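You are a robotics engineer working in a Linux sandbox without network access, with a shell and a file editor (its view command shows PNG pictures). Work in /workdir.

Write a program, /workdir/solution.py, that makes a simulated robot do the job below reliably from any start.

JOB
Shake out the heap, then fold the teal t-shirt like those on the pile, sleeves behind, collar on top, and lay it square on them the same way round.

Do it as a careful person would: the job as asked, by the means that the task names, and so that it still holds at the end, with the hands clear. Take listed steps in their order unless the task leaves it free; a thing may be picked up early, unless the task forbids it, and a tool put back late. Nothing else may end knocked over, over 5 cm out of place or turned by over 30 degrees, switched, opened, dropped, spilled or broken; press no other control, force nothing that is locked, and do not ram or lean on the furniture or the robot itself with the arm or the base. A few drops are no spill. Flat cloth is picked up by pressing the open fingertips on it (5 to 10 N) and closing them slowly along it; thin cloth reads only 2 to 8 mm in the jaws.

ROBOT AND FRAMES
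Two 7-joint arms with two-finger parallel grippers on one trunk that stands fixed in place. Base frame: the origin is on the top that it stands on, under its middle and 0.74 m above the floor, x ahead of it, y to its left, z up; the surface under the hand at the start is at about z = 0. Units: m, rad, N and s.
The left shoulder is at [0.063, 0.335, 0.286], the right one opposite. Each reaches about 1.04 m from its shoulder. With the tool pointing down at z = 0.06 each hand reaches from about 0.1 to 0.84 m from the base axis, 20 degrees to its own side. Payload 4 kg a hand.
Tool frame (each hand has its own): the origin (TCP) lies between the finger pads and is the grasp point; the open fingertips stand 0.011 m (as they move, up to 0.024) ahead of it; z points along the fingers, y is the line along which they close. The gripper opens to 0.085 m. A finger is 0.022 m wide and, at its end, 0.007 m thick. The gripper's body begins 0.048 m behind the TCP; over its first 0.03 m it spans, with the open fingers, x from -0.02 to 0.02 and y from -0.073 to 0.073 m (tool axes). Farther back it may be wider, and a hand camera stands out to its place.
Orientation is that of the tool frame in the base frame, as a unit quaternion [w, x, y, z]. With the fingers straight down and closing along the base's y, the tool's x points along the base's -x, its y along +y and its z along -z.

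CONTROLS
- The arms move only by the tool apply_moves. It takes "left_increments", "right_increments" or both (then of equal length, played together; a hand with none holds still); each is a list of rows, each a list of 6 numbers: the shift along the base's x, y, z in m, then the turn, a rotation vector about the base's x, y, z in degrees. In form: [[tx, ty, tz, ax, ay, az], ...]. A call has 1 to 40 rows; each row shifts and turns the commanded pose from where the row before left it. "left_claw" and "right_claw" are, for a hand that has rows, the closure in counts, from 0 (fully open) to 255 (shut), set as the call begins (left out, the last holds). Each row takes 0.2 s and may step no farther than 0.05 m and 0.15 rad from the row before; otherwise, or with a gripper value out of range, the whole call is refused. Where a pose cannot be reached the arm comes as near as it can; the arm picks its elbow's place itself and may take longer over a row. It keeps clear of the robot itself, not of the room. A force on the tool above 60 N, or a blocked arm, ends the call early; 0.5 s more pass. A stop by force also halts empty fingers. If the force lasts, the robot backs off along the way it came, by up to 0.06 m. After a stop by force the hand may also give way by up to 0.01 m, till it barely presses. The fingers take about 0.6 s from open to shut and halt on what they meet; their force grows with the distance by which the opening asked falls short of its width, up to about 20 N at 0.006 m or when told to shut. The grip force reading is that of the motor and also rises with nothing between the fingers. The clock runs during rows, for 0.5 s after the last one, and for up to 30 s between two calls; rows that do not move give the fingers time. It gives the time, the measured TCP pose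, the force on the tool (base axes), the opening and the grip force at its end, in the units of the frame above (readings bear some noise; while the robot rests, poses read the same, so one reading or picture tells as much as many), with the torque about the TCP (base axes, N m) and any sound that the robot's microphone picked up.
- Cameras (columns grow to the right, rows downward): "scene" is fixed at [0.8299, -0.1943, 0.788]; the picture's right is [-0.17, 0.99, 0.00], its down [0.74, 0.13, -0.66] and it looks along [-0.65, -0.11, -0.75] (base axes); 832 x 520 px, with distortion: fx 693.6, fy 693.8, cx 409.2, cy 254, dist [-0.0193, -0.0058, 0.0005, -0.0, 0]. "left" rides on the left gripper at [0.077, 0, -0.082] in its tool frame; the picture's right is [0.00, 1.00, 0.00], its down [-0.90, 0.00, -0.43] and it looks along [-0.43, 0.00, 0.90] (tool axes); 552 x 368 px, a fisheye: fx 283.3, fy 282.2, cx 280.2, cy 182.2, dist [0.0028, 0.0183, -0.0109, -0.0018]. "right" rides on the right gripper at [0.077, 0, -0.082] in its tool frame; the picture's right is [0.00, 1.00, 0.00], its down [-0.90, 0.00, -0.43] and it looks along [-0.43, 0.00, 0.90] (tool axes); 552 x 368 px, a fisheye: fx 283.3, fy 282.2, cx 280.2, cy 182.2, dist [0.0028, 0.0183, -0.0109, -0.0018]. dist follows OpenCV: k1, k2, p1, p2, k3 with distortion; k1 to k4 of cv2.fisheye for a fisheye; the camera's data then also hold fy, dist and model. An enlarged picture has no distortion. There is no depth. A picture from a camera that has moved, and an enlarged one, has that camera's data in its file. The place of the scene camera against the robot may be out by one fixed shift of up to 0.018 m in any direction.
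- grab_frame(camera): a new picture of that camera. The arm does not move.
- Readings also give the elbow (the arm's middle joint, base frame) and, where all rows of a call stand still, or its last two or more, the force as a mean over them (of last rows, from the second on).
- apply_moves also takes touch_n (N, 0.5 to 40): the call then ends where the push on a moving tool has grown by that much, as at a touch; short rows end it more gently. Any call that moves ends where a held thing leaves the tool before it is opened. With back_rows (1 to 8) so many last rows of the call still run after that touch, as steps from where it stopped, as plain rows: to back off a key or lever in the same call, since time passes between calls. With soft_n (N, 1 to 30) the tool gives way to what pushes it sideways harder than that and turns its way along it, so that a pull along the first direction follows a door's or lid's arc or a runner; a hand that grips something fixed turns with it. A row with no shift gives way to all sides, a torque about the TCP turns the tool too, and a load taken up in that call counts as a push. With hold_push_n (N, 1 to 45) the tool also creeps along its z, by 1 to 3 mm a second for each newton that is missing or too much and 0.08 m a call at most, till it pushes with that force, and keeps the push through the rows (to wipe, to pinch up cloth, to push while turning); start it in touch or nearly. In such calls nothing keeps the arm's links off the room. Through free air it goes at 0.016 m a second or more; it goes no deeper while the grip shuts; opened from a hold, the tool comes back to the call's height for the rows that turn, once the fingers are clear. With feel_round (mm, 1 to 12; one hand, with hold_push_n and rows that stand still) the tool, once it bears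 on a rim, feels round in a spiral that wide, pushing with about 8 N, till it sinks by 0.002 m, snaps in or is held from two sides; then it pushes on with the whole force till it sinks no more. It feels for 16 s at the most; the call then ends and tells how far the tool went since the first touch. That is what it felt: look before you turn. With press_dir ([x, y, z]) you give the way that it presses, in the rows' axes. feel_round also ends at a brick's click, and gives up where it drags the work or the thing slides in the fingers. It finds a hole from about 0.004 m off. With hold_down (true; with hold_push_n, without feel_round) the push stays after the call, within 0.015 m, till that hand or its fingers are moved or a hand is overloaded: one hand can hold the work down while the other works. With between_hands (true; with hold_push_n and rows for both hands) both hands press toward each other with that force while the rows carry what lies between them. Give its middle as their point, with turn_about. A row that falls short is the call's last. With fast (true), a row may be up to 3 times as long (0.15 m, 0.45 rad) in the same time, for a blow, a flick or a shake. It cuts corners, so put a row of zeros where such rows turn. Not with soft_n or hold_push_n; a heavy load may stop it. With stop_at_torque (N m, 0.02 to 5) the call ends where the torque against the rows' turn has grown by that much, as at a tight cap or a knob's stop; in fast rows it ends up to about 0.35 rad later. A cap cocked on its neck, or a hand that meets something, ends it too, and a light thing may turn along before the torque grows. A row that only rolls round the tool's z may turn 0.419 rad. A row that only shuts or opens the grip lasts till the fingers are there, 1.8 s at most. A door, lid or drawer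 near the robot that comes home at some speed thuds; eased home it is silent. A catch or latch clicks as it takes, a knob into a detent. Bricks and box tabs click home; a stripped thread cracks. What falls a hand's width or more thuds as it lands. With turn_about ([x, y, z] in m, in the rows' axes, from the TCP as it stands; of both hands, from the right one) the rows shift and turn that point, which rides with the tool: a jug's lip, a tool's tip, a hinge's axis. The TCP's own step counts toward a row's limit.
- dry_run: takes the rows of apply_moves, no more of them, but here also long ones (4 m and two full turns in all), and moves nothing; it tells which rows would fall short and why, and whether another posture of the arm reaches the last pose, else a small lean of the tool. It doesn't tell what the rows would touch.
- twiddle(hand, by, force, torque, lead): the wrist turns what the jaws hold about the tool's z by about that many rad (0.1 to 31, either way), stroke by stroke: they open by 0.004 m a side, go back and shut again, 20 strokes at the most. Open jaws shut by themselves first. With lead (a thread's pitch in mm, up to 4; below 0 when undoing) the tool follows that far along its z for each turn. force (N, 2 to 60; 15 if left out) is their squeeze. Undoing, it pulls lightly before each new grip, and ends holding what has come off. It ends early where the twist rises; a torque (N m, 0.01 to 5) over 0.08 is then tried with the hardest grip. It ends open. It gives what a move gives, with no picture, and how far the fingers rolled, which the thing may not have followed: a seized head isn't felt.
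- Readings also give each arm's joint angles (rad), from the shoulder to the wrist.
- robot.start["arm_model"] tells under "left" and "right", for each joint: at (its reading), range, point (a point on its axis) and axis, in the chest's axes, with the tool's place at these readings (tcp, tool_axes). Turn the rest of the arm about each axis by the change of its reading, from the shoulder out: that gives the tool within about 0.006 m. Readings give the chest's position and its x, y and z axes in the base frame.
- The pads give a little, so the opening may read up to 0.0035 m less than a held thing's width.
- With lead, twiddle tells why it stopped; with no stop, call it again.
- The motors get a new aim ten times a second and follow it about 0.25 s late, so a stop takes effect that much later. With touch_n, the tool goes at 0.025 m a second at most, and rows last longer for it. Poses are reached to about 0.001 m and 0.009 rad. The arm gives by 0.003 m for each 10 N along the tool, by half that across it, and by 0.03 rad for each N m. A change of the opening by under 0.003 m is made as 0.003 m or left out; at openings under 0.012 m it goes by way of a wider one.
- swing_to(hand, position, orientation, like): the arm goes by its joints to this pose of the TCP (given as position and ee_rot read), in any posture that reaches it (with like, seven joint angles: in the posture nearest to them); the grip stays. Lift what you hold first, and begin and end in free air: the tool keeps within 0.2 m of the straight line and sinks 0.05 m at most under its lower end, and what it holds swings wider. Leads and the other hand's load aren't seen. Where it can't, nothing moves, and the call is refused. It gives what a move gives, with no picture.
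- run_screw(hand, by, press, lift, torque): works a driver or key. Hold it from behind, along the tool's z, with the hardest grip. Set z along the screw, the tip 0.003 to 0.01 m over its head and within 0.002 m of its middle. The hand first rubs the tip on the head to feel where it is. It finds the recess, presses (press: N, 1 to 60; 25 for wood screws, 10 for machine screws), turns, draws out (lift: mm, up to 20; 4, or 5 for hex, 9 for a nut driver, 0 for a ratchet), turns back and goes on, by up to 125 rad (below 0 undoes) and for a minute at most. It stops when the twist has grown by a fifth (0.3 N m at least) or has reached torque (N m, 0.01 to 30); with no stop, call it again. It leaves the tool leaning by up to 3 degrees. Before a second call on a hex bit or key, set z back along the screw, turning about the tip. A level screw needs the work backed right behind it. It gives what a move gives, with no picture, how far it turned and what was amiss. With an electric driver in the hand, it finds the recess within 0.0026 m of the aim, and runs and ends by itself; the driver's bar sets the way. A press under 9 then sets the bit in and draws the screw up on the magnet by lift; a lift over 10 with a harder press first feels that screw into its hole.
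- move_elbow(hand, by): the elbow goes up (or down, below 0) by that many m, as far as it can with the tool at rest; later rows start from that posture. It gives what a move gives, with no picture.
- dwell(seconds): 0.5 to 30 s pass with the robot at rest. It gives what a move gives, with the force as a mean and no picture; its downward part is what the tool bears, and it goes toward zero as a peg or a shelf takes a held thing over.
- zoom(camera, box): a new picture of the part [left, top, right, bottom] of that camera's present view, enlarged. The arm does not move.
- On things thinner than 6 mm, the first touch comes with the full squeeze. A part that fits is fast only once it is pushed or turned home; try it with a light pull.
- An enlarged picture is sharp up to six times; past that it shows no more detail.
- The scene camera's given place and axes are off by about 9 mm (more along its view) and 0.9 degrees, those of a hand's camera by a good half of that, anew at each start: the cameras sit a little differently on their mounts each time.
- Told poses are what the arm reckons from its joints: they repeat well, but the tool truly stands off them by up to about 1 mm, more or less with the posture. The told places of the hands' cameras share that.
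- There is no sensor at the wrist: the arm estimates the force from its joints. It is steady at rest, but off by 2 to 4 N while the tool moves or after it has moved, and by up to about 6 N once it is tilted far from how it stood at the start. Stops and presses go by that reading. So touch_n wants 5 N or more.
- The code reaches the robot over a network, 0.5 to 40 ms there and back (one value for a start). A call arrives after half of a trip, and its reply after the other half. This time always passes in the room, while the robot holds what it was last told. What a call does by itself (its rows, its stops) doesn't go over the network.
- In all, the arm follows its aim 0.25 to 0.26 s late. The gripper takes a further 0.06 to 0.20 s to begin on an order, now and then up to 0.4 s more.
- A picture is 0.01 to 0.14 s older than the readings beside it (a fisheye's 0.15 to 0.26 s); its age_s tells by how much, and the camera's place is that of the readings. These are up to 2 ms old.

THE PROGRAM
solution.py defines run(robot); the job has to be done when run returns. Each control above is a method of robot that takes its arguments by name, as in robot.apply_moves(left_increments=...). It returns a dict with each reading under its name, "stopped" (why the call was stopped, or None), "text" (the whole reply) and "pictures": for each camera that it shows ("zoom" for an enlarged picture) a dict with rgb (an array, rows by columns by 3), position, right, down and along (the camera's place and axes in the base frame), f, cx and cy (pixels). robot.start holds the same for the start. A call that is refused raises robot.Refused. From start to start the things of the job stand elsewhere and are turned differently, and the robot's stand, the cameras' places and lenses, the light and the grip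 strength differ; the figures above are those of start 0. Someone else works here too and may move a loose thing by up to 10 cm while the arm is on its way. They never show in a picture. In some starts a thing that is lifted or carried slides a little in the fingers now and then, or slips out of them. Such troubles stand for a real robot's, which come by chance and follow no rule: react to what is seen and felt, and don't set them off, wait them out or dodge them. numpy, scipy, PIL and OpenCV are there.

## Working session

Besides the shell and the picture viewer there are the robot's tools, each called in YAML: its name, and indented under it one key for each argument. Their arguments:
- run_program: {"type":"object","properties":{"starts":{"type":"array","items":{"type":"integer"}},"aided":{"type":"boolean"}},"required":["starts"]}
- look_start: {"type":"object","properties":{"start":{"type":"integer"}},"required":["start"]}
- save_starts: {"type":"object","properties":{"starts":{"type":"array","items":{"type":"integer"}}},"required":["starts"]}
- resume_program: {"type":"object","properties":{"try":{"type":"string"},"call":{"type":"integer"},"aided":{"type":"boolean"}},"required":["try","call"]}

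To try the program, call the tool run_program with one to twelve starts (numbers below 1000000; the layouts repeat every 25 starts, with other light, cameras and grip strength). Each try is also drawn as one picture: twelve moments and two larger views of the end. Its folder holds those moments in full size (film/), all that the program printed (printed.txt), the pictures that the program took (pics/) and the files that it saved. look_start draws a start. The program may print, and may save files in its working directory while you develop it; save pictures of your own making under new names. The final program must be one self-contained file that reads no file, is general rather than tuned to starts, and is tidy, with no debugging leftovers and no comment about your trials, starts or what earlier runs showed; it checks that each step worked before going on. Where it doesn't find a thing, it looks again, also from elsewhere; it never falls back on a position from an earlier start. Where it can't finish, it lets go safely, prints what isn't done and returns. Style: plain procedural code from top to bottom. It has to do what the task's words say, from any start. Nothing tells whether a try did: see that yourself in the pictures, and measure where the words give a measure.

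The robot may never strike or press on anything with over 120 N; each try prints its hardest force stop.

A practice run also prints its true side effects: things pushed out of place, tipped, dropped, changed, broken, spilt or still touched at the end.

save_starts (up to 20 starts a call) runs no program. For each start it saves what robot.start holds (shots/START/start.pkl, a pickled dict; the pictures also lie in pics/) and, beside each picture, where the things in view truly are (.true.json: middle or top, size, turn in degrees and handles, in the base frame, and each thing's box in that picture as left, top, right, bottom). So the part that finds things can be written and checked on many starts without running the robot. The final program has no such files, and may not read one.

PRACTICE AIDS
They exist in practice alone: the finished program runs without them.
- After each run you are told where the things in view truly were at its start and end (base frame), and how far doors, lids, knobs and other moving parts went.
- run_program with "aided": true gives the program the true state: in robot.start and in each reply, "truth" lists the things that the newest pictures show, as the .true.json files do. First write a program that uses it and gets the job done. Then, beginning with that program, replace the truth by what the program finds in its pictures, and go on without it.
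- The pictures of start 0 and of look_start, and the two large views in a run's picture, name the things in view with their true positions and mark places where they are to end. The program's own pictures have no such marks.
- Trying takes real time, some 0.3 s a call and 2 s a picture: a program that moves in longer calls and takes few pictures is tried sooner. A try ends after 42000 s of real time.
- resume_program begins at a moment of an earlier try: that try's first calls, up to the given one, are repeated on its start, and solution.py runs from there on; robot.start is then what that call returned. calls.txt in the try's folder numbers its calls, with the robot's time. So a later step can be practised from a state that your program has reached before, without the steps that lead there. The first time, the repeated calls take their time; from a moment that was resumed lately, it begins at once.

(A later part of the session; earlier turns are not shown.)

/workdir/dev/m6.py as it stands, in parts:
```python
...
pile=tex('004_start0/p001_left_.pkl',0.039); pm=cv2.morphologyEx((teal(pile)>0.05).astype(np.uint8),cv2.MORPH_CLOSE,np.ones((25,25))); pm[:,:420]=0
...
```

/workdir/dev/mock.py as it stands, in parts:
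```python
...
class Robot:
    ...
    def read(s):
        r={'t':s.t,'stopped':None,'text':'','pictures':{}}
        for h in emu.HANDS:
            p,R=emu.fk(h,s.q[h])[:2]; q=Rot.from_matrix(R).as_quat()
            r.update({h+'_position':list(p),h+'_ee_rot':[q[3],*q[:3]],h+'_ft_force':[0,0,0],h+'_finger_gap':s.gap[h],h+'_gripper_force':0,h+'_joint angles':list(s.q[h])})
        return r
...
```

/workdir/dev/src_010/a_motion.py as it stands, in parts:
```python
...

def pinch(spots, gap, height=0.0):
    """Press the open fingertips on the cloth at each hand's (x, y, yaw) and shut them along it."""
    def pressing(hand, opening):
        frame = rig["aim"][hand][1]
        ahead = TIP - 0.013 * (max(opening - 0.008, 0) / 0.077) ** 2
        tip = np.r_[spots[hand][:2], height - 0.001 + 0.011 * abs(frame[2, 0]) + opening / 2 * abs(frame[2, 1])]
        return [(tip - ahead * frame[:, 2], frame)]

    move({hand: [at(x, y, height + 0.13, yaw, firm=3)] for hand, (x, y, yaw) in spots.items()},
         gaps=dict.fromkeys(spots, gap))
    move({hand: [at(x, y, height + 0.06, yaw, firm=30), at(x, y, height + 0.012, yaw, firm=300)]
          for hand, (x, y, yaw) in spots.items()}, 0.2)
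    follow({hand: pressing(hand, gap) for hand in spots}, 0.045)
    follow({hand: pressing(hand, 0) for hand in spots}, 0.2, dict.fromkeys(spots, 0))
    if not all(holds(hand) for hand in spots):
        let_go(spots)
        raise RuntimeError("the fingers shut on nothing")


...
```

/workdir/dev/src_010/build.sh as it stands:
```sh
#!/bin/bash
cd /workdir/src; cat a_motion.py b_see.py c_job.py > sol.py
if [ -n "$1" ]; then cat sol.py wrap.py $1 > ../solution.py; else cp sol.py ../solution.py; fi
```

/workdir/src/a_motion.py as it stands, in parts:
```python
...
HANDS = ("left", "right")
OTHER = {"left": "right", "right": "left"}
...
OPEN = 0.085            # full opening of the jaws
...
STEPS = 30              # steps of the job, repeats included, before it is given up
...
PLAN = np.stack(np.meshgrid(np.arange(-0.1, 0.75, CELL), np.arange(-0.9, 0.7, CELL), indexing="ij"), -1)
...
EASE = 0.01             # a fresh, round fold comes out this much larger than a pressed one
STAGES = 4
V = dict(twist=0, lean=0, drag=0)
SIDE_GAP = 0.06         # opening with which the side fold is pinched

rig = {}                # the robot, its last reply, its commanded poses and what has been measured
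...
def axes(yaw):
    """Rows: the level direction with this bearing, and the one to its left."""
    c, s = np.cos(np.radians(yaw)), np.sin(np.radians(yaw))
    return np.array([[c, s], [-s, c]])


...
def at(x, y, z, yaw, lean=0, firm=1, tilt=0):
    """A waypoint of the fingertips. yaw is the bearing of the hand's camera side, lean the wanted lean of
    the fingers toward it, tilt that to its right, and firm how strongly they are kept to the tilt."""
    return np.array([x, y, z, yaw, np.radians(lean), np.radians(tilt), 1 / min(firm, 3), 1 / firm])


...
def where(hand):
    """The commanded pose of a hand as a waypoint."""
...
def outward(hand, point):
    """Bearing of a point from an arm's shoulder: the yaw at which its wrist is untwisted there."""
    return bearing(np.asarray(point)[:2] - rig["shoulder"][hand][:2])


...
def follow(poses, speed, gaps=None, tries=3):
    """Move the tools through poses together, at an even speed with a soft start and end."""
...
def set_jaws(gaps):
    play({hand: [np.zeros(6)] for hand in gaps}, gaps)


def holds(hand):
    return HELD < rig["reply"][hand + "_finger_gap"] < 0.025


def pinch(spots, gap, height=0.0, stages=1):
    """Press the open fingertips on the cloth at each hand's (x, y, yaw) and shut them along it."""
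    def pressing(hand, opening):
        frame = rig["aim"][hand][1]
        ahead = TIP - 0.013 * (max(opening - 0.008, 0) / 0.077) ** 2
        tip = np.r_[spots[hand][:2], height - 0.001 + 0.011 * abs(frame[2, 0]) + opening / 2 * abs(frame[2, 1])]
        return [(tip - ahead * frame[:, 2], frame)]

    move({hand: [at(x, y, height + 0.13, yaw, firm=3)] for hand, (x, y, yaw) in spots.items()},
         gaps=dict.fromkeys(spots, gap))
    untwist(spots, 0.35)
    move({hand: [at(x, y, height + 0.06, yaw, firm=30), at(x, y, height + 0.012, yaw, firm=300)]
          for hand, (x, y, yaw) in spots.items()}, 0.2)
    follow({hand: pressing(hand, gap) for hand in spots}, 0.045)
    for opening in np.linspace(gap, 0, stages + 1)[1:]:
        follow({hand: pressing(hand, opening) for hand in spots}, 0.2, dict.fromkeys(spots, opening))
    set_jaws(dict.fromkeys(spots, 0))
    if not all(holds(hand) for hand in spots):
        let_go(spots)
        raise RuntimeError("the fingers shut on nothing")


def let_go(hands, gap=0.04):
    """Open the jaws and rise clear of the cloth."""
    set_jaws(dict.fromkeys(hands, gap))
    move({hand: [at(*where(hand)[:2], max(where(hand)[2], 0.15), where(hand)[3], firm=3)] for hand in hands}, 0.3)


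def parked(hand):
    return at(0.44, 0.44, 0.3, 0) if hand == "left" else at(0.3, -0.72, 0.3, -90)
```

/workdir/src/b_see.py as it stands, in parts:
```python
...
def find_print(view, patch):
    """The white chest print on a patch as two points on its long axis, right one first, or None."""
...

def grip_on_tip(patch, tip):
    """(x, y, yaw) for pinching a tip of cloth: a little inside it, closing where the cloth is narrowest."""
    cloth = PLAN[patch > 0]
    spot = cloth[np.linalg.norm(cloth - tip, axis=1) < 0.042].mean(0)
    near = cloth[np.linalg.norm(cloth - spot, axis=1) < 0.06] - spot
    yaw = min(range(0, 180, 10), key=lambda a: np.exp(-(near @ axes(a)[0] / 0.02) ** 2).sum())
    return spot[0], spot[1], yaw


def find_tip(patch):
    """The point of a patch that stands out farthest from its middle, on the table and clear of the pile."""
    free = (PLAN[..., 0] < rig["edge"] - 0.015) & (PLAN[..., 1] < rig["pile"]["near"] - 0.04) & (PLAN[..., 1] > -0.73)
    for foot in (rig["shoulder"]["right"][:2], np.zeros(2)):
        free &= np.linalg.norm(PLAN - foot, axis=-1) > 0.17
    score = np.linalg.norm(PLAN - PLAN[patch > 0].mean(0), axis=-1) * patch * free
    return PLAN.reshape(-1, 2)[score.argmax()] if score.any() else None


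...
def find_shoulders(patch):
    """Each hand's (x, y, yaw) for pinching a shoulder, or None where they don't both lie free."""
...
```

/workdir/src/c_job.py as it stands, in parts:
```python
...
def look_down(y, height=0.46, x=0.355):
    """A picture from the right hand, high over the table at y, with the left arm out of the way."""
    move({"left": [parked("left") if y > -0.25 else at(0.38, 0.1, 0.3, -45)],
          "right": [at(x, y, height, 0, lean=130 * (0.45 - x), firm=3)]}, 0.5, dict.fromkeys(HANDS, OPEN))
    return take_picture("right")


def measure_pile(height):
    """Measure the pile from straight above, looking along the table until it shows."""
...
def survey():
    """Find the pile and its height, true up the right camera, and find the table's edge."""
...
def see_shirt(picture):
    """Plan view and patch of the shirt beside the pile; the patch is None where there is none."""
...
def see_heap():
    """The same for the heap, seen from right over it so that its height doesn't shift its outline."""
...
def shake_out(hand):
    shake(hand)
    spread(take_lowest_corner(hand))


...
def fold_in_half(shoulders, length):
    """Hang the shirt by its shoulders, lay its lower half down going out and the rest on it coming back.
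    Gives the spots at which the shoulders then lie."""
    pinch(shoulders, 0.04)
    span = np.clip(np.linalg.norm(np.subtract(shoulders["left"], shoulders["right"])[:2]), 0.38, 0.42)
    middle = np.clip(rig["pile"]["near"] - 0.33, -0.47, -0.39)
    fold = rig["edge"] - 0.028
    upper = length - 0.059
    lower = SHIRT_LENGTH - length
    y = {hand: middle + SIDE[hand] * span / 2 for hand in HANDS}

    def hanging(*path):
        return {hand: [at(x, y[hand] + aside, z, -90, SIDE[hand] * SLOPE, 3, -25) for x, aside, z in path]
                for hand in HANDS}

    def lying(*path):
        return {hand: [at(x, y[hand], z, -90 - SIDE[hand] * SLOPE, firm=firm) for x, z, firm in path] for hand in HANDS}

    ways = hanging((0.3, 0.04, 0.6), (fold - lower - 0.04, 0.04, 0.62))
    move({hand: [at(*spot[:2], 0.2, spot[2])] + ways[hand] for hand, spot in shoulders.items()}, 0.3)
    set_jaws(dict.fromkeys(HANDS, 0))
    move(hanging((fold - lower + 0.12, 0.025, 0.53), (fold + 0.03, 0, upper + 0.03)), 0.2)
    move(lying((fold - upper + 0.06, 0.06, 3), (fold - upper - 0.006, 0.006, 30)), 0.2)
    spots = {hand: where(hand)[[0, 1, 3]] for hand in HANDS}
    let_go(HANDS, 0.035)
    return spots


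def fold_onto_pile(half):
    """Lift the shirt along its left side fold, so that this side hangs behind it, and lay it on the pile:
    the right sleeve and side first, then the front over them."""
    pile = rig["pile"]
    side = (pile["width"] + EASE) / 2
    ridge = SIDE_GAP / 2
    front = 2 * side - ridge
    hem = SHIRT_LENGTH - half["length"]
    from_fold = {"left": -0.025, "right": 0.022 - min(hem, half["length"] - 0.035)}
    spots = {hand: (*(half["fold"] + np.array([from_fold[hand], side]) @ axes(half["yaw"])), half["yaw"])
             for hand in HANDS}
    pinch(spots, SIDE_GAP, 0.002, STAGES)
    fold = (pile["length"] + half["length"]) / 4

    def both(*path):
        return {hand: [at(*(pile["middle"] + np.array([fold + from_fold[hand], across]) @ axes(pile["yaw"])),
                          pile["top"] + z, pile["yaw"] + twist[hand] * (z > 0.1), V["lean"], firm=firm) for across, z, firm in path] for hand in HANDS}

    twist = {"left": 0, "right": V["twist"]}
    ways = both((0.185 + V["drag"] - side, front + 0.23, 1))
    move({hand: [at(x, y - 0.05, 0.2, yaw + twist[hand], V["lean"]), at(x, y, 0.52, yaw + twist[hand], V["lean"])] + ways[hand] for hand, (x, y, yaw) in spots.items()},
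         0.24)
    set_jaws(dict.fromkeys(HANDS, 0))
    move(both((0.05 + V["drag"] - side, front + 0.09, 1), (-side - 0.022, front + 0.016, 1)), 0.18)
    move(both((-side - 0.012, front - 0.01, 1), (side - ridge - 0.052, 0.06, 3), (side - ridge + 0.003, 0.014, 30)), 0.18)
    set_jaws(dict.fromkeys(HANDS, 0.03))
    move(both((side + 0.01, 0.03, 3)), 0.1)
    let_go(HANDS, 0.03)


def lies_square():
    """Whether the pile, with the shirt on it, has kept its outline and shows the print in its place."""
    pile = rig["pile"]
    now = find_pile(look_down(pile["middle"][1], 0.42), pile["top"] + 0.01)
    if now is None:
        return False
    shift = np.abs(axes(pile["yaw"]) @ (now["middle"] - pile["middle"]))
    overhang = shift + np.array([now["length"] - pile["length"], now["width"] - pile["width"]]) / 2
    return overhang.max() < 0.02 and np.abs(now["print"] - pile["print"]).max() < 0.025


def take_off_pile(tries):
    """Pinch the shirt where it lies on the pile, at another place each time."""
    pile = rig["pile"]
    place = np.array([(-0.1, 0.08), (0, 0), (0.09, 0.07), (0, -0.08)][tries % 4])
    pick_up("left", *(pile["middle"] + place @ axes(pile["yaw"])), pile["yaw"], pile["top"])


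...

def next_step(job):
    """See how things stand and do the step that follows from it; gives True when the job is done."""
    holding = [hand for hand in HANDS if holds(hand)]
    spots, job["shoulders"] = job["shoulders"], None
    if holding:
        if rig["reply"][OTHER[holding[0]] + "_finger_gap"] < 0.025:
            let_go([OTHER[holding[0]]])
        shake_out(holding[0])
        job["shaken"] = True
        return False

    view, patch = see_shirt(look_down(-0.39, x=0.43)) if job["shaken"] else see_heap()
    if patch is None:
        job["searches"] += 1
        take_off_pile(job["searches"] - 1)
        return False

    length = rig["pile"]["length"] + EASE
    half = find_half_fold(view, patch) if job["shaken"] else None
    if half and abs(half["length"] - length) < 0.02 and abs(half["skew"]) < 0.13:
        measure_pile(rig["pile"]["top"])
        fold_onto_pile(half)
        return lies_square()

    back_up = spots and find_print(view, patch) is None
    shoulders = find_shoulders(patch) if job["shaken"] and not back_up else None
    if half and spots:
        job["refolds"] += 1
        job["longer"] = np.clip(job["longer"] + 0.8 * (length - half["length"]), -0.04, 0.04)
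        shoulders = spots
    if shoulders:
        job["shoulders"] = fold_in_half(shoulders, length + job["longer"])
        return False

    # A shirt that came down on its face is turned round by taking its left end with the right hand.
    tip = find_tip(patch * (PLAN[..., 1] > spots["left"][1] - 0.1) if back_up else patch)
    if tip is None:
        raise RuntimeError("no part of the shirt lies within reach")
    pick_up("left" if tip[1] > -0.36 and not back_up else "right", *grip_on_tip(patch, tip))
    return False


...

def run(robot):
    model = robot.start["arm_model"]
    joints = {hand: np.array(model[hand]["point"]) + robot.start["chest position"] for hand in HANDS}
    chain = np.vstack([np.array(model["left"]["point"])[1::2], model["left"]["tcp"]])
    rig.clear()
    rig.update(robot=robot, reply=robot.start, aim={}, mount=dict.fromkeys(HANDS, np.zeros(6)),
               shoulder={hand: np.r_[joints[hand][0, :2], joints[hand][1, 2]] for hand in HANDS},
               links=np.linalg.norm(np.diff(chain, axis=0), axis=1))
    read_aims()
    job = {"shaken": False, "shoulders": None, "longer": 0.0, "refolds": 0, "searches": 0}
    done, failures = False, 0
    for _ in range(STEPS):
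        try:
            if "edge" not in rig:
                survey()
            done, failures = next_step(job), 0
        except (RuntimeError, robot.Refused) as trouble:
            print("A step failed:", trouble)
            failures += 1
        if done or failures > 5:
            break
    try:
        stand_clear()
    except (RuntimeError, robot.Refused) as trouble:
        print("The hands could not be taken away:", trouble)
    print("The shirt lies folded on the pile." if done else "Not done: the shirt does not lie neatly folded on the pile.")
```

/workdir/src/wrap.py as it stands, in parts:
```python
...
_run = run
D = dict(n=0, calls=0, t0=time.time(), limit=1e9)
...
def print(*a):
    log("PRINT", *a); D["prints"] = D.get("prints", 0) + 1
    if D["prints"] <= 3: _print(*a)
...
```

```bash
cd /workdir/src; python3 - <<'E'
s=open('a_motion.py').read()
s=s.replace("STAGES = 4\nV = dict(twist=0, lean=0, drag=0)\n","")
s=s.replace("def pinch(spots, gap, height=0.0, stages=1):","def pinch(spots, gap, height=0.0):")
s=s.replace("and shut them along it.","and shut them slowly along it.")
s=s.replace('''    for opening in np.linspace(gap, 0, stages + 1)[1:]:
        follow({hand: pressing(hand, opening) for hand in spots}, 0.2, dict.fromkeys(spots, opening))
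''','''    for opening in np.linspace(gap, 0, round(gap / 0.015) + 1)[1:]:
        with suppress(RuntimeError):    # cloth that gives way between the closing jaws can end a row
            follow({hand: pressing(hand, opening) for hand in spots}, 0.2, dict.fromkeys(spots, opening))
''')
open('a_motion.py','w').write(s)
s=open('b_see.py').read()
s=s.replace('def grip_on_tip(patch, tip):','def grip_on_tip(patch, tip, depth=0.042):').replace("axis=1) < 0.042].mean(0)","axis=1) < depth].mean(0)")
open('b_see.py','w').write(s)
s=open('c_job.py').read()
s=s.replace('''    """Hang the shirt by its shoulders, lay its lower half down going out and the rest on it coming back.
    Gives the spots at which the shoulders then lie."""''','''    """Hang the shirt by its shoulders, lay its lower half down going out and the rest on it coming back."""''')
s=s.replace('''    spots = {hand: where(hand)[[0, 1, 3]] for hand in HANDS}
    let_go(HANDS, 0.035)
    return spots
''','''    let_go(HANDS, 0.035)
''')
s=s.replace("hanging((0.3, 0.04, 0.6), (fold - lower - 0.04, 0.04, 0.62))","hanging((0.3, 0.03, 0.6), (fold - lower - 0.04, 0.03, 0.62))").replace("0.12, 0.025, 0.53)","0.12, 0.02, 0.53)")
a=s.index('''    def both(*path):
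        return {hand: [at(*(pile["middle"]'''); b=s.index("def lies_square")
s=s[:a]+'''    def both(*path):
        return {hand: [at(*(pile["middle"] + np.array([fold + from_fold[hand], across]) @ axes(pile["yaw"])),
                          pile["top"] + z, pile["yaw"] + twist[hand] * (z > 0.1), firm=firm)
                       for across, z, firm in path] for hand in HANDS}

    ways = both((0.185 - side, front + 0.23, 1))
    move({hand: [at(x, y - 0.05, 0.2, yaw + twist[hand]), at(x, y, 0.52, yaw + twist[hand])] + ways[hand]
          for hand, (x, y, yaw) in spots.items()}, 0.24)
    set_jaws(dict.fromkeys(HANDS, 0))
    move(both((0.08 - side, front + 0.12, 1), (-0.052 - side, front + 0.046, 1)), 0.18)
    move(both((-0.042 - side, front + 0.02, 1), (side - ridge - 0.052, 0.06, 3), (side - ridge + 0.003, 0.014, 30)), 0.18)
    set_jaws(dict.fromkeys(HANDS, 0.03))
    move(both((side + 0.01, 0.03, 3)), 0.1)
    let_go(HANDS, 0.03)


'''+s[b:]
s=s.replace('''    fold = (pile["length"] + half["length"]) / 4
''','''    fold = (pile["length"] + half["length"]) / 4 - EASE / 2
    twist = {"left": 0, "right": 20}    # keeps the overhanging collar from curling back
''')
s=s.replace("[(-0.1, 0.08), (0, 0)","[(-0.145, 0.08), (0, 0)")
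a=s.index("def next_step"); b=s.index("def run(robot)")
s=s[:a]+'''def next_step(job):
    """See how things stand and do the step that follows from it; gives True when the job is done."""
    holding = [hand for hand in HANDS if holds(hand)]
    halved, job["halved"] = job["halved"], False
    if holding:
        if rig["reply"][OTHER[holding[0]] + "_finger_gap"] < 0.025:
            let_go([OTHER[holding[0]]])
        shake_out(holding[0])
        job["shakes"] += 1
        return False

    view, patch = see_shirt(look_down(-0.39, x=0.43)) if job["shakes"] else see_heap()
    if patch is None:
        job["searches"] += 1
        take_off_pile(job["searches"] - 1)
        return False

    if job["shakes"] and job["failures"] < 2:
        length = rig["pile"]["length"] + EASE
        half = find_half_fold(view, patch)
        if half and abs(half["length"] - length) < 0.018 and abs(half["skew"]) < 0.1:
            measure_pile(rig["pile"]["top"])
            fold_onto_pile(half)
            return lies_square()
        shoulders = None if halved else find_shoulders(patch)
        if shoulders:
            fold_in_half(shoulders, length)
            job["halved"] = True
            return False

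    # A failed half fold is taken up by its left sleeve; the right hand turns it round if it came down on its face.
    tip = find_tip(patch, (0, -0.3) if halved else (0, 0))
    if tip is None:
        raise RuntimeError("no part of the shirt lies within reach")
    face_down = halved and find_print(view, patch) is None
    pick_up("right" if face_down or tip[1] < -0.36 else "left", *grip_on_tip(patch, tip, 0.042 + 0.03 * job["failures"]))
    return False


def stand_clear():
    """Put down on the table whatever is still held, and take both hands up and away."""
    troubles = RuntimeError, rig["robot"].Refused
    for hand in HANDS:
        with suppress(*troubles):
            if holds(hand):
                let_go([OTHER[hand]])
                yaw = outward(hand, (0.36, -0.3))
                move({hand: [at(0.36, -0.25, 0.8, yaw, 60), at(0.36, -0.3, 0.12, yaw)], OTHER[hand]: [parked(OTHER[hand])]},
                     0.24)
    with suppress(*troubles):
        let_go(HANDS, OPEN)
    with suppress(*troubles):
        move({hand: [parked(hand)] for hand in HANDS})


'''+s[b:]
a=s.index('    job = {"shaken"')
s=s[:a]+'''    job = {"shakes": 0, "halved": False, "searches": 0, "failures": 0}
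    done = False
    for _ in range(STEPS):
        try:
            if "edge" not in rig:
                survey()
            done, job["failures"] = next_step(job), 0
        except (RuntimeError, robot.Refused) as trouble:
            print("A step failed:", trouble)
            job["failures"] += 1
        if done or job["failures"] > 5:
            break
    stand_clear()
    print("The shirt lies folded on the pile." if done else "Not done: the shirt does not lie neatly folded on the pile.")
'''
open('c_job.py','w').write(s)
s=open('b_see.py').read()
s=s.replace('''def find_tip(patch):
    """The point of a patch that stands out farthest from its middle, on the table and clear of the pile."""''','''def find_tip(patch, shift):
    """The point of a patch that is farthest from its middle so shifted, on the table and clear of the pile."""''').replace("PLAN - PLAN[patch > 0].mean(0), axis=-1) * patch","PLAN - PLAN[patch > 0].mean(0) - shift, axis=-1) * patch")
open('b_see.py','w').write(s)
E
cat > x1.py <<'E'
def experiment(robot):
    global move, lies_square, pick_up, find_half_fold
    D["limit"] = 420
    k = D["start"] // 25 % 8
    _move, _sq, _pick, _half = move, lies_square, pick_up, find_half_fold
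    seen = {}
    def once(name, n=1):
        seen[name] = seen.get(name, 0) + 1
        return seen[name] == n
    def move(ways, speed=0.45, gaps=None):
        _move(ways, speed, gaps)
        who = inspect.stack(0)[1].function
        if k == 1 and who == "shake" and once(who): set_jaws({"left": 0.04}); raise RuntimeError("injected drop")
        if k == 2 and who == "fold_in_half" and once(who): set_jaws({"left": 0.04}); raise RuntimeError("injected slip")
        if k == 3 and who == "fold_onto_pile" and once(who): set_jaws({"right": 0.04}); raise RuntimeError("injected slip")
    def lies_square(): return _sq() and not (k == 4 and once("sq"))
    def pick_up(hand, *a): _pick("right" if k == 5 and once("pick") else hand, *a)
    def find_half_fold(*a):
        r = _half(*a)
        return None if r and k == 6 and once("half") else r
    _run(robot)
E
./build.sh x1.py; cd ../dev; python3 m6.py 0 2>&1 | grep -E "<<<<|fail|Error|shirt" | cut -c1-200;  python3 -c "print([ (s, s%25, s//25%8) for s in (400,401,405,410,412,423,429,458,488,516,544,570)])"
```

```text
[(400, 0, 0), (401, 1, 0), (405, 5, 0), (410, 10, 0), (412, 12, 0), (423, 23, 0), (429, 4, 1), (458, 8, 2), (488, 13, 3), (516, 16, 4), (544, 19, 5), (570, 20, 6)]
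```

```bash
cd /workdir; ls; ls src dev; wc -l src/*.py solution.py; cat src/x1.py; cat src/build.sh
```

```text
dev
pics
runs
shots
solution.py
src
start0
dev:
e1.py
e2.py
e3.py
e4.py
e5.py
emu.py
fin.py
fuzz.py
geo.py
half.py
ikfit.py
kin0.py
l0.py
l1.py
l2.py
lg.sh
lib0.py
m5.py
m6.py
mock.py
mont.py
off.py
plan1.py
raw.py
rev.py
src_010
sum.sh
top.py

src:
a_motion.py
b_see.py
build.sh
c_job.py
sol.py
wrap.py
x1.py
x2.py
   303 src/a_motion.py
   216 src/b_see.py
   291 src/c_job.py
   810 src/sol.py
    61 src/wrap.py
    21 src/x1.py
    25 src/x2.py
   892 solution.py
  2619 total
def experiment(robot):
    global move, lies_square, pick_up, find_half_fold
    D["limit"] = 420
    k = D["start"] // 25 % 8
    _move, _sq, _pick, _half = move, lies_square, pick_up, find_half_fold
    seen = {}
    def once(name, n=1):
        seen[name] = seen.get(name, 0) + 1
        return seen[name] == n
    def move(ways, speed=0.45, gaps=None):
        _move(ways, speed, gaps)
        who = inspect.stack(0)[1].function
        if k == 1 and who == "shake" and once(who): set_jaws({"left": 0.04}); raise RuntimeError("injected drop")
        if k == 2 and who == "fold_in_half" and once(who): set_jaws({"left": 0.04}); raise RuntimeError("injected slip")
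        if k == 3 and who == "fold_onto_pile" and once(who): set_jaws({"right": 0.04}); raise RuntimeError("injected slip")
    def lies_square(): return _sq() and not (k == 4 and once("sq"))
    def pick_up(hand, *a): _pick("right" if k == 5 and once("pick") else hand, *a)
    def find_half_fold(*a):
        r = _half(*a)
        return None if r and k == 6 and once("half") else r
    _run(robot)
#!/bin/bash
cd /workdir/src; cat a_motion.py b_see.py c_job.py > sol.py
if [ -n "$1" ]; then cat sol.py wrap.py $1 > ../solution.py; else cp sol.py ../solution.py; fi
```

```bash
cd /workdir; cat src/a_motion.py
```

```text
"""Shake out a heaped t-shirt, fold it like those on the pile and lay it square on them.

1. Find the pile, and use its print to true up the right hand's camera.
2. Lift the shirt by a tip, shake it, take its lowest corner too and draw it flat over the table's edge.
3. Lift it by the shoulders and lay it front up with its lower half tucked under.
4. Lift it along one side fold and lay it on the pile so that both sides and sleeves come under it.
Every step is checked in a picture or in the fingers, and is done again where it failed.
"""
from contextlib import suppress

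import cv2
import numpy as np
from scipy.ndimage import gaussian_filter1d
from scipy.optimize import least_squares, minimize
from scipy.spatial.transform import Rotation

HANDS = ("left", "right")
OTHER = {"left": "right", "right": "left"}
SIDE = {"left": 1, "right": -1}
OPEN = 0.085            # full opening of the jaws
TIP = 0.024             # shut fingertips ahead of the TCP
STEPS = 30              # steps of the job, repeats included, before it is given up
BEHIND = 0.2            # how far the arms may stand out behind the trunk
HELD = 0.0012           # smallest opening that means cloth in the jaws

# Balls (x, y, z in the tool frame, radius) that cover a hand, and the radii of those along the arm.
HAND_BALLS = np.array([[0, 0, 0, .02], [0, .04, -.06, .025], [0, -.04, -.06, .025], [0, 0, -.11, .045],
                       [0, 0, -.16, .047], [0, 0, -.21, .047], [0, 0, -.26, .05], [.077, 0, -.09, .025],
                       [.06, .025, -.15, .025], [.06, -.025, -.15, .025]])
RADII = np.r_[[0.05] * 3, [0.058] * 7, [0.052] * 5, HAND_BALLS[:, 3]]

# The plan view into which all pictures are redrawn: rows run along x, columns along y.
CELL = 0.002
PLAN = np.stack(np.meshgrid(np.arange(-0.1, 0.75, CELL), np.arange(-0.9, 0.7, CELL), indexing="ij"), -1)

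# The cut of a t-shirt.
SHIRT_LENGTH = 0.652    # collar tips to hem
PRINT_DEPTH = 0.200     # collar tips to the middle of the chest print
SHOULDER = 0.148        # collar tip to the place where a shoulder is held
SLOPE = 23              # degrees by which a shoulder falls away from the collar
HALF_YOKE = np.array([[0.04, 0.014], [0.076, 0], [0.1, 0.017], [0.136, 0.032], [0.174, 0.047], [0.208, 0.062]])
EASE = 0.01             # a fresh, round fold comes out this much larger than a pressed one
SIDE_GAP = 0.06         # opening with which the side fold is pinched

rig = {}                # the robot, its last reply, its commanded poses and what has been measured


# ---------------------------------------------------------------- geometry

def unit(v):
    return v / (np.linalg.norm(v, axis=-1, keepdims=True) + 1e-12)


def turn(vector):
    return Rotation.from_rotvec(vector).as_matrix()


def turn_between(before, after):
    return Rotation.from_matrix(after @ before.T).as_rotvec()


def bearing(v):
    return np.degrees(np.arctan2(v[1], v[0]))


def axes(yaw):
    """Rows: the level direction with this bearing, and the one to its left."""
    c, s = np.cos(np.radians(yaw)), np.sin(np.radians(yaw))
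    return np.array([[c, s], [-s, c]])


def near_angle(angle, wanted, period=360):
    return angle - period * np.round((angle - wanted) / period)


def excess(v):
    return np.maximum(v, 0) ** 2


# ---------------------------------------------------------------- moving

def at(x, y, z, yaw, lean=0, firm=1, tilt=0):
    """A waypoint of the fingertips. yaw is the bearing of the hand's camera side, lean the wanted lean of
    the fingers toward it, tilt that to its right, and firm how strongly they are kept to the tilt."""
    return np.array([x, y, z, yaw, np.radians(lean), np.radians(tilt), 1 / min(firm, 3), 1 / firm])


def tool_axes(yaw, lean):
    """Tool orientations for yaws and leans (toward the camera side, and across it)."""
    c, s = np.cos(np.radians(yaw)), np.sin(np.radians(yaw))
    x, y = np.stack([c, s, 0 * c], -1), np.stack([s, -c, 0 * c], -1)
    tilt = lean[..., :1] * y - lean[..., 1:] * x
    return turn(tilt.reshape(-1, 3)).reshape(tilt.shape + (3,)) @ np.stack([x, y, np.cross(x, y)], -1)


def where(hand):
    """The commanded pose of a hand as a waypoint."""
    tcp, frame = rig["aim"][hand]
    normal = np.cross([0, 0, -1], frame[:, 2])
    tilt = unit(normal) * np.arctan2(np.linalg.norm(normal), -frame[2, 2])
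    upright = turn(-tilt) @ frame
    return np.r_[tcp + TIP * frame[:, 2], bearing(upright[:, 0]), tilt @ upright[:, 1], -tilt @ upright[:, 0], 1, 1]


def outward(hand, point):
    """Bearing of a point from an arm's shoulder: the yaw at which its wrist is untwisted there."""
    return bearing(np.asarray(point)[:2] - rig["shoulder"][hand][:2])


def read_aims():
    for hand in HANDS:
        w, x, y, z = rig["reply"][hand + "_ee_rot"]
        rig["aim"][hand] = np.array(rig["reply"][hand + "_position"]), Rotation.from_quat([x, y, z, w]).as_matrix()


def arm_balls(hand, tips, frames):
    """Centres of balls along an arm with its elbow up, and how far the poses strain its joints."""
    upper, fore, palm = rig["links"]
    shoulder = rig["shoulder"][hand]
    tcp = tips - TIP * frames[..., 2]
    wrist = tcp - palm * frames[..., 2]
    line = unit(wrist - shoulder)
    reach = np.linalg.norm(wrist - shoulder, axis=-1)
    cos = np.clip((upper ** 2 + reach ** 2 - fore ** 2) / (2 * upper * reach), -1, 0.999)[..., None]
    elbow = shoulder + upper * (cos * line + np.sqrt(1 - cos ** 2) * unit([0, 0, 1] - line * line[..., 2:]))
    bend = np.arccos(np.clip((unit(wrist - elbow) * frames[..., 2]).sum(-1), -1, 1))
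    strain = (excess(reach - (upper + fore - 0.02)) + excess(0.265 - reach) + 0.05 * excess(bend - 1.9)
              + 0.2 * excess(0.13 - reach * np.hypot(line[..., 0], line[..., 1])))
    foot = shoulder * [1, 1, 0] + np.outer([0.04, 0.12, 0.2], [0, 0, 1])
    balls = [np.broadcast_to(foot, wrist.shape[:-1] + (3, 3)),
             shoulder + np.linspace(0, 1, 7)[:, None] * (elbow - shoulder)[..., None, :],
             elbow[..., None, :] + np.linspace(0.2, 1, 5)[:, None] * (wrist - elbow)[..., None, :],
             tcp[..., None, :] + HAND_BALLS[:, :3] @ np.swapaxes(frames, -1, -2)]
    return np.concatenate(balls, -2), strain


def crowding(path, leans):
    """For each step of a path: squared lack of reach, and of room between the arms, to the mast and behind."""
    balls, total = [], 0
    for i, hand in enumerate(HANDS):
        p, strain = arm_balls(hand, path[:, i, :3], tool_axes(path[:, i, 3], leans[..., i, :]))
        own = np.linalg.norm(p[..., 15:, None, :] - p[..., None, :7, :], axis=-1) - RADII[15:, None] - RADII[:7]
        total = total + strain + excess(0.02 - own).sum((-1, -2))
        total = total + excess(RADII + 0.075 - np.hypot(p[..., 0] + 0.01, p[..., 1])).sum(-1)
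        total = total + excess(RADII - BEHIND - p[..., 0]).sum(-1)
        balls.append(p)
    room = np.linalg.norm(balls[0][..., :, None, :] - balls[1][..., None, :, :], axis=-1) - RADII[:, None] - RADII
    return total + excess(0.035 - room).sum((-1, -2))


def plan(ways):
    """Tool poses along the waypoints, with the hands leant just enough to reach and to clear each other."""
    count = max(len(way) for way in ways.values())
    corners = []
    for hand in HANDS:
        way = [where(hand)] + list(ways.get(hand, []))
        way = np.array(way + way[-1:] * (count + 1 - len(way)))
        way[0, 6:] = np.maximum(way[1, 6:], 0.2)
        way[:, 3] = [near_angle(point[3], outward(hand, point)) for point in way]
        corners.append(way)
    corners = np.stack(corners, 1)
    path = []
    for a, b in zip(corners, corners[1:]):
        steps = int(max(np.linalg.norm((b - a)[:, :3], axis=1).max() / 0.12, np.abs(b - a)[:, 3].max() / 60)) + 1
        path += [a + (b - a) * (k + 1) / steps for k in range(steps)]
    path = np.array(path)
    first = corners[0, :, 4:6]
    moving = np.array([[hand in ways] for hand in HANDS])
    probes = np.vstack([np.zeros(4), 1e-4 * np.eye(4)]).reshape(5, 1, 2, 2)

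    def cost(flat):
        leans = flat.reshape(-1, 2, 2)
        crowd = 2000 * crowding(path, leans + probes)
        change = np.diff(np.concatenate([first[None], leans]), axis=0)
        off = leans - path[..., 4:6]
        slope = ((crowd[1:] - crowd[0]).T / 1e-4).reshape(-1, 2, 2) + 2 * off / path[..., 6:] + 4 * change
        slope[:-1] -= 4 * change[1:]
        return crowd[0].sum() + (off ** 2 / path[..., 6:]).sum() + 2 * (change ** 2).sum(), (slope * moving).ravel()

    guess = np.where(moving, (path[..., 4:6] + first) / 2, first)
    leans = minimize(cost, guess.ravel(), jac=True, method="L-BFGS-B", options={"maxiter": 80, "ftol": 1e-5}).x
    leans = leans.reshape(-1, 2, 2)
    if crowding(path, leans).max() > 0.025 ** 2:
        raise RuntimeError("the arms have no room for a move")
    return {hand: [(tip - TIP * frame[:, 2], frame)
                   for tip, frame in zip(path[:, i, :3], tool_axes(path[:, i, 3], leans[:, i]))]
            for i, hand in enumerate(HANDS) if hand in ways}


def swing(hand, point):
    """Go to a waypoint by the joints, into the arm's plain posture: elbow up and nothing twisted."""
    frame = tool_axes(point[3], point[4:6])
    tcp = point[:3] - TIP * frame[:, 2]
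    heading = outward(hand, tcp - rig["links"][2] * frame[:, 2])
    first, last = -SIDE[hand] * np.radians([heading, near_angle(point[3], heading) - heading])
    rig["reply"] = rig["robot"].swing_to(hand=hand, position=tcp.tolist(), like=[float(first), 0.3, 0, 1.4, 0, 1.2, float(last)],
                                         orientation=np.roll(Rotation.from_matrix(frame).as_quat(), 1).tolist())
    rig["aim"][hand] = tcp, frame
    if rig["reply"]["stopped"]:
        read_aims()
        raise RuntimeError(rig["reply"]["stopped"])


def untwist(hands, most):
    """Elbows wander as the hands move: bring back those whose upper arm is twisted by more than most."""
    for hand in hands:
        if abs(rig["reply"][hand + "_joint angles"][2]) > most and where(hand)[2] > 0.12:
            with suppress(rig["robot"].Refused):
                swing(hand, where(hand))


def play(rows, gaps=None, fast=False):
    """Send rows to the robot; gives how many of them were reached."""
    claws = {hand + "_claw": int(round(255 * (1 - gap / OPEN))) for hand, gap in (gaps or {}).items()}
    count = len(next(iter(rows.values())))
    for i in range(0, count, 40):
        part = {hand + "_increments": np.array(own[i:i + 40], float).tolist() for hand, own in rows.items()}
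        reply = rig["reply"] = rig["robot"].apply_moves(**part, **claws, fast=fast)
        short = [int(reply[key].split()[1].strip(",")) for key in reply if "out of reach" in key]
        if reply["stopped"] or short:
            read_aims()
            if reply["stopped"]:
                raise RuntimeError(reply["stopped"])
            return i + min(short) - 1
    return count


def follow(poses, speed, gaps=None, tries=3):
    """Move the tools through poses together, at an even speed with a soft start and end."""
    poses = {hand: [rig["aim"][hand]] + way for hand, way in poses.items()}
    spin = min(max(3.5 * speed, 0.7), 1.8)
    spans = np.max([[max(np.linalg.norm(b[0] - a[0]) / speed, np.linalg.norm(turn_between(a[1], b[1])) / spin)
                     for a, b in zip(way, way[1:])] for way in poses.values()], axis=0) / 0.2 + 1e-6
    shares = np.ones(int(np.ceil(spans.sum())))
    if len(shares) > 3:
        shares = np.r_[0.5, shares[1:], 0.5]
    marks = np.interp(np.cumsum(shares) / shares.sum() * spans.sum(), np.r_[0, np.cumsum(spans)], range(len(spans) + 1))
    stations, rows = {}, {}
    for hand, way in poses.items():
        own = stations[hand] = way[:1]
        for mark in marks:
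            i = min(int(mark), len(spans) - 1)
            a, b = way[i:i + 2]
            own.append((a[0] + (mark - i) * (b[0] - a[0]), turn((mark - i) * turn_between(a[1], b[1])) @ a[1]))
        rows[hand] = [np.r_[b[0] - a[0], np.degrees(turn_between(a[1], b[1]))] for a, b in zip(own, own[1:])]
    size = np.array(list(rows.values()))
    fast = np.linalg.norm(size[..., :3], axis=-1).max() > 0.0499 or np.linalg.norm(size[..., 3:], axis=-1).max() > 8.5
    reached = play(rows, gaps, bool(fast))
    if reached == len(marks):
        rig["aim"].update({hand: way[-1] for hand, way in poses.items()})
    elif tries > 1:
        untwist(HANDS, 0)
        follow({hand: own[reached + 1:] for hand, own in stations.items()}, speed, gaps, tries - 1)
    else:
        raise RuntimeError("a hand fell short of its aim")


def move(ways, speed=0.45, gaps=None):
    if not all(holds(hand) for hand in HANDS):
        untwist(HANDS, 0.9)
    follow(plan(ways), speed, gaps)


def set_jaws(gaps):
    play({hand: [np.zeros(6)] for hand in gaps}, gaps)


def holds(hand):
    return HELD < rig["reply"][hand + "_finger_gap"] < 0.025


def pinch(spots, gap, height=0.0):
    """Press the open fingertips on the cloth at each hand's (x, y, yaw) and shut them slowly along it."""
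    def pressing(hand, opening):
        frame = rig["aim"][hand][1]
        ahead = TIP - 0.013 * (max(opening - 0.008, 0) / 0.077) ** 2
        tip = np.r_[spots[hand][:2], height - 0.001 + 0.011 * abs(frame[2, 0]) + opening / 2 * abs(frame[2, 1])]
        return [(tip - ahead * frame[:, 2], frame)]

    move({hand: [at(x, y, height + 0.13, yaw, firm=3)] for hand, (x, y, yaw) in spots.items()},
         gaps=dict.fromkeys(spots, gap))
    untwist(spots, 0.35)
    move({hand: [at(x, y, height + 0.06, yaw, firm=30), at(x, y, height + 0.012, yaw, firm=300)]
          for hand, (x, y, yaw) in spots.items()}, 0.2)
    follow({hand: pressing(hand, gap) for hand in spots}, 0.045)
    for opening in np.linspace(gap, 0, round(gap / 0.015) + 1)[1:]:
        with suppress(RuntimeError):    # cloth that gives way between the closing jaws can end a row
            follow({hand: pressing(hand, opening) for hand in spots}, 0.2, dict.fromkeys(spots, opening))
    set_jaws(dict.fromkeys(spots, 0))
    if not all(holds(hand) for hand in spots):
        let_go(spots)
        raise RuntimeError("the fingers shut on nothing")


def let_go(hands, gap=0.04):
    """Open the jaws and rise clear of the cloth."""
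    set_jaws(dict.fromkeys(hands, gap))
    move({hand: [at(*where(hand)[:2], max(where(hand)[2], 0.15), where(hand)[3], firm=3)] for hand in hands}, 0.3)


def parked(hand):
    return at(0.44, 0.44, 0.3, 0) if hand == "left" else at(0.3, -0.72, 0.3, -90)
```

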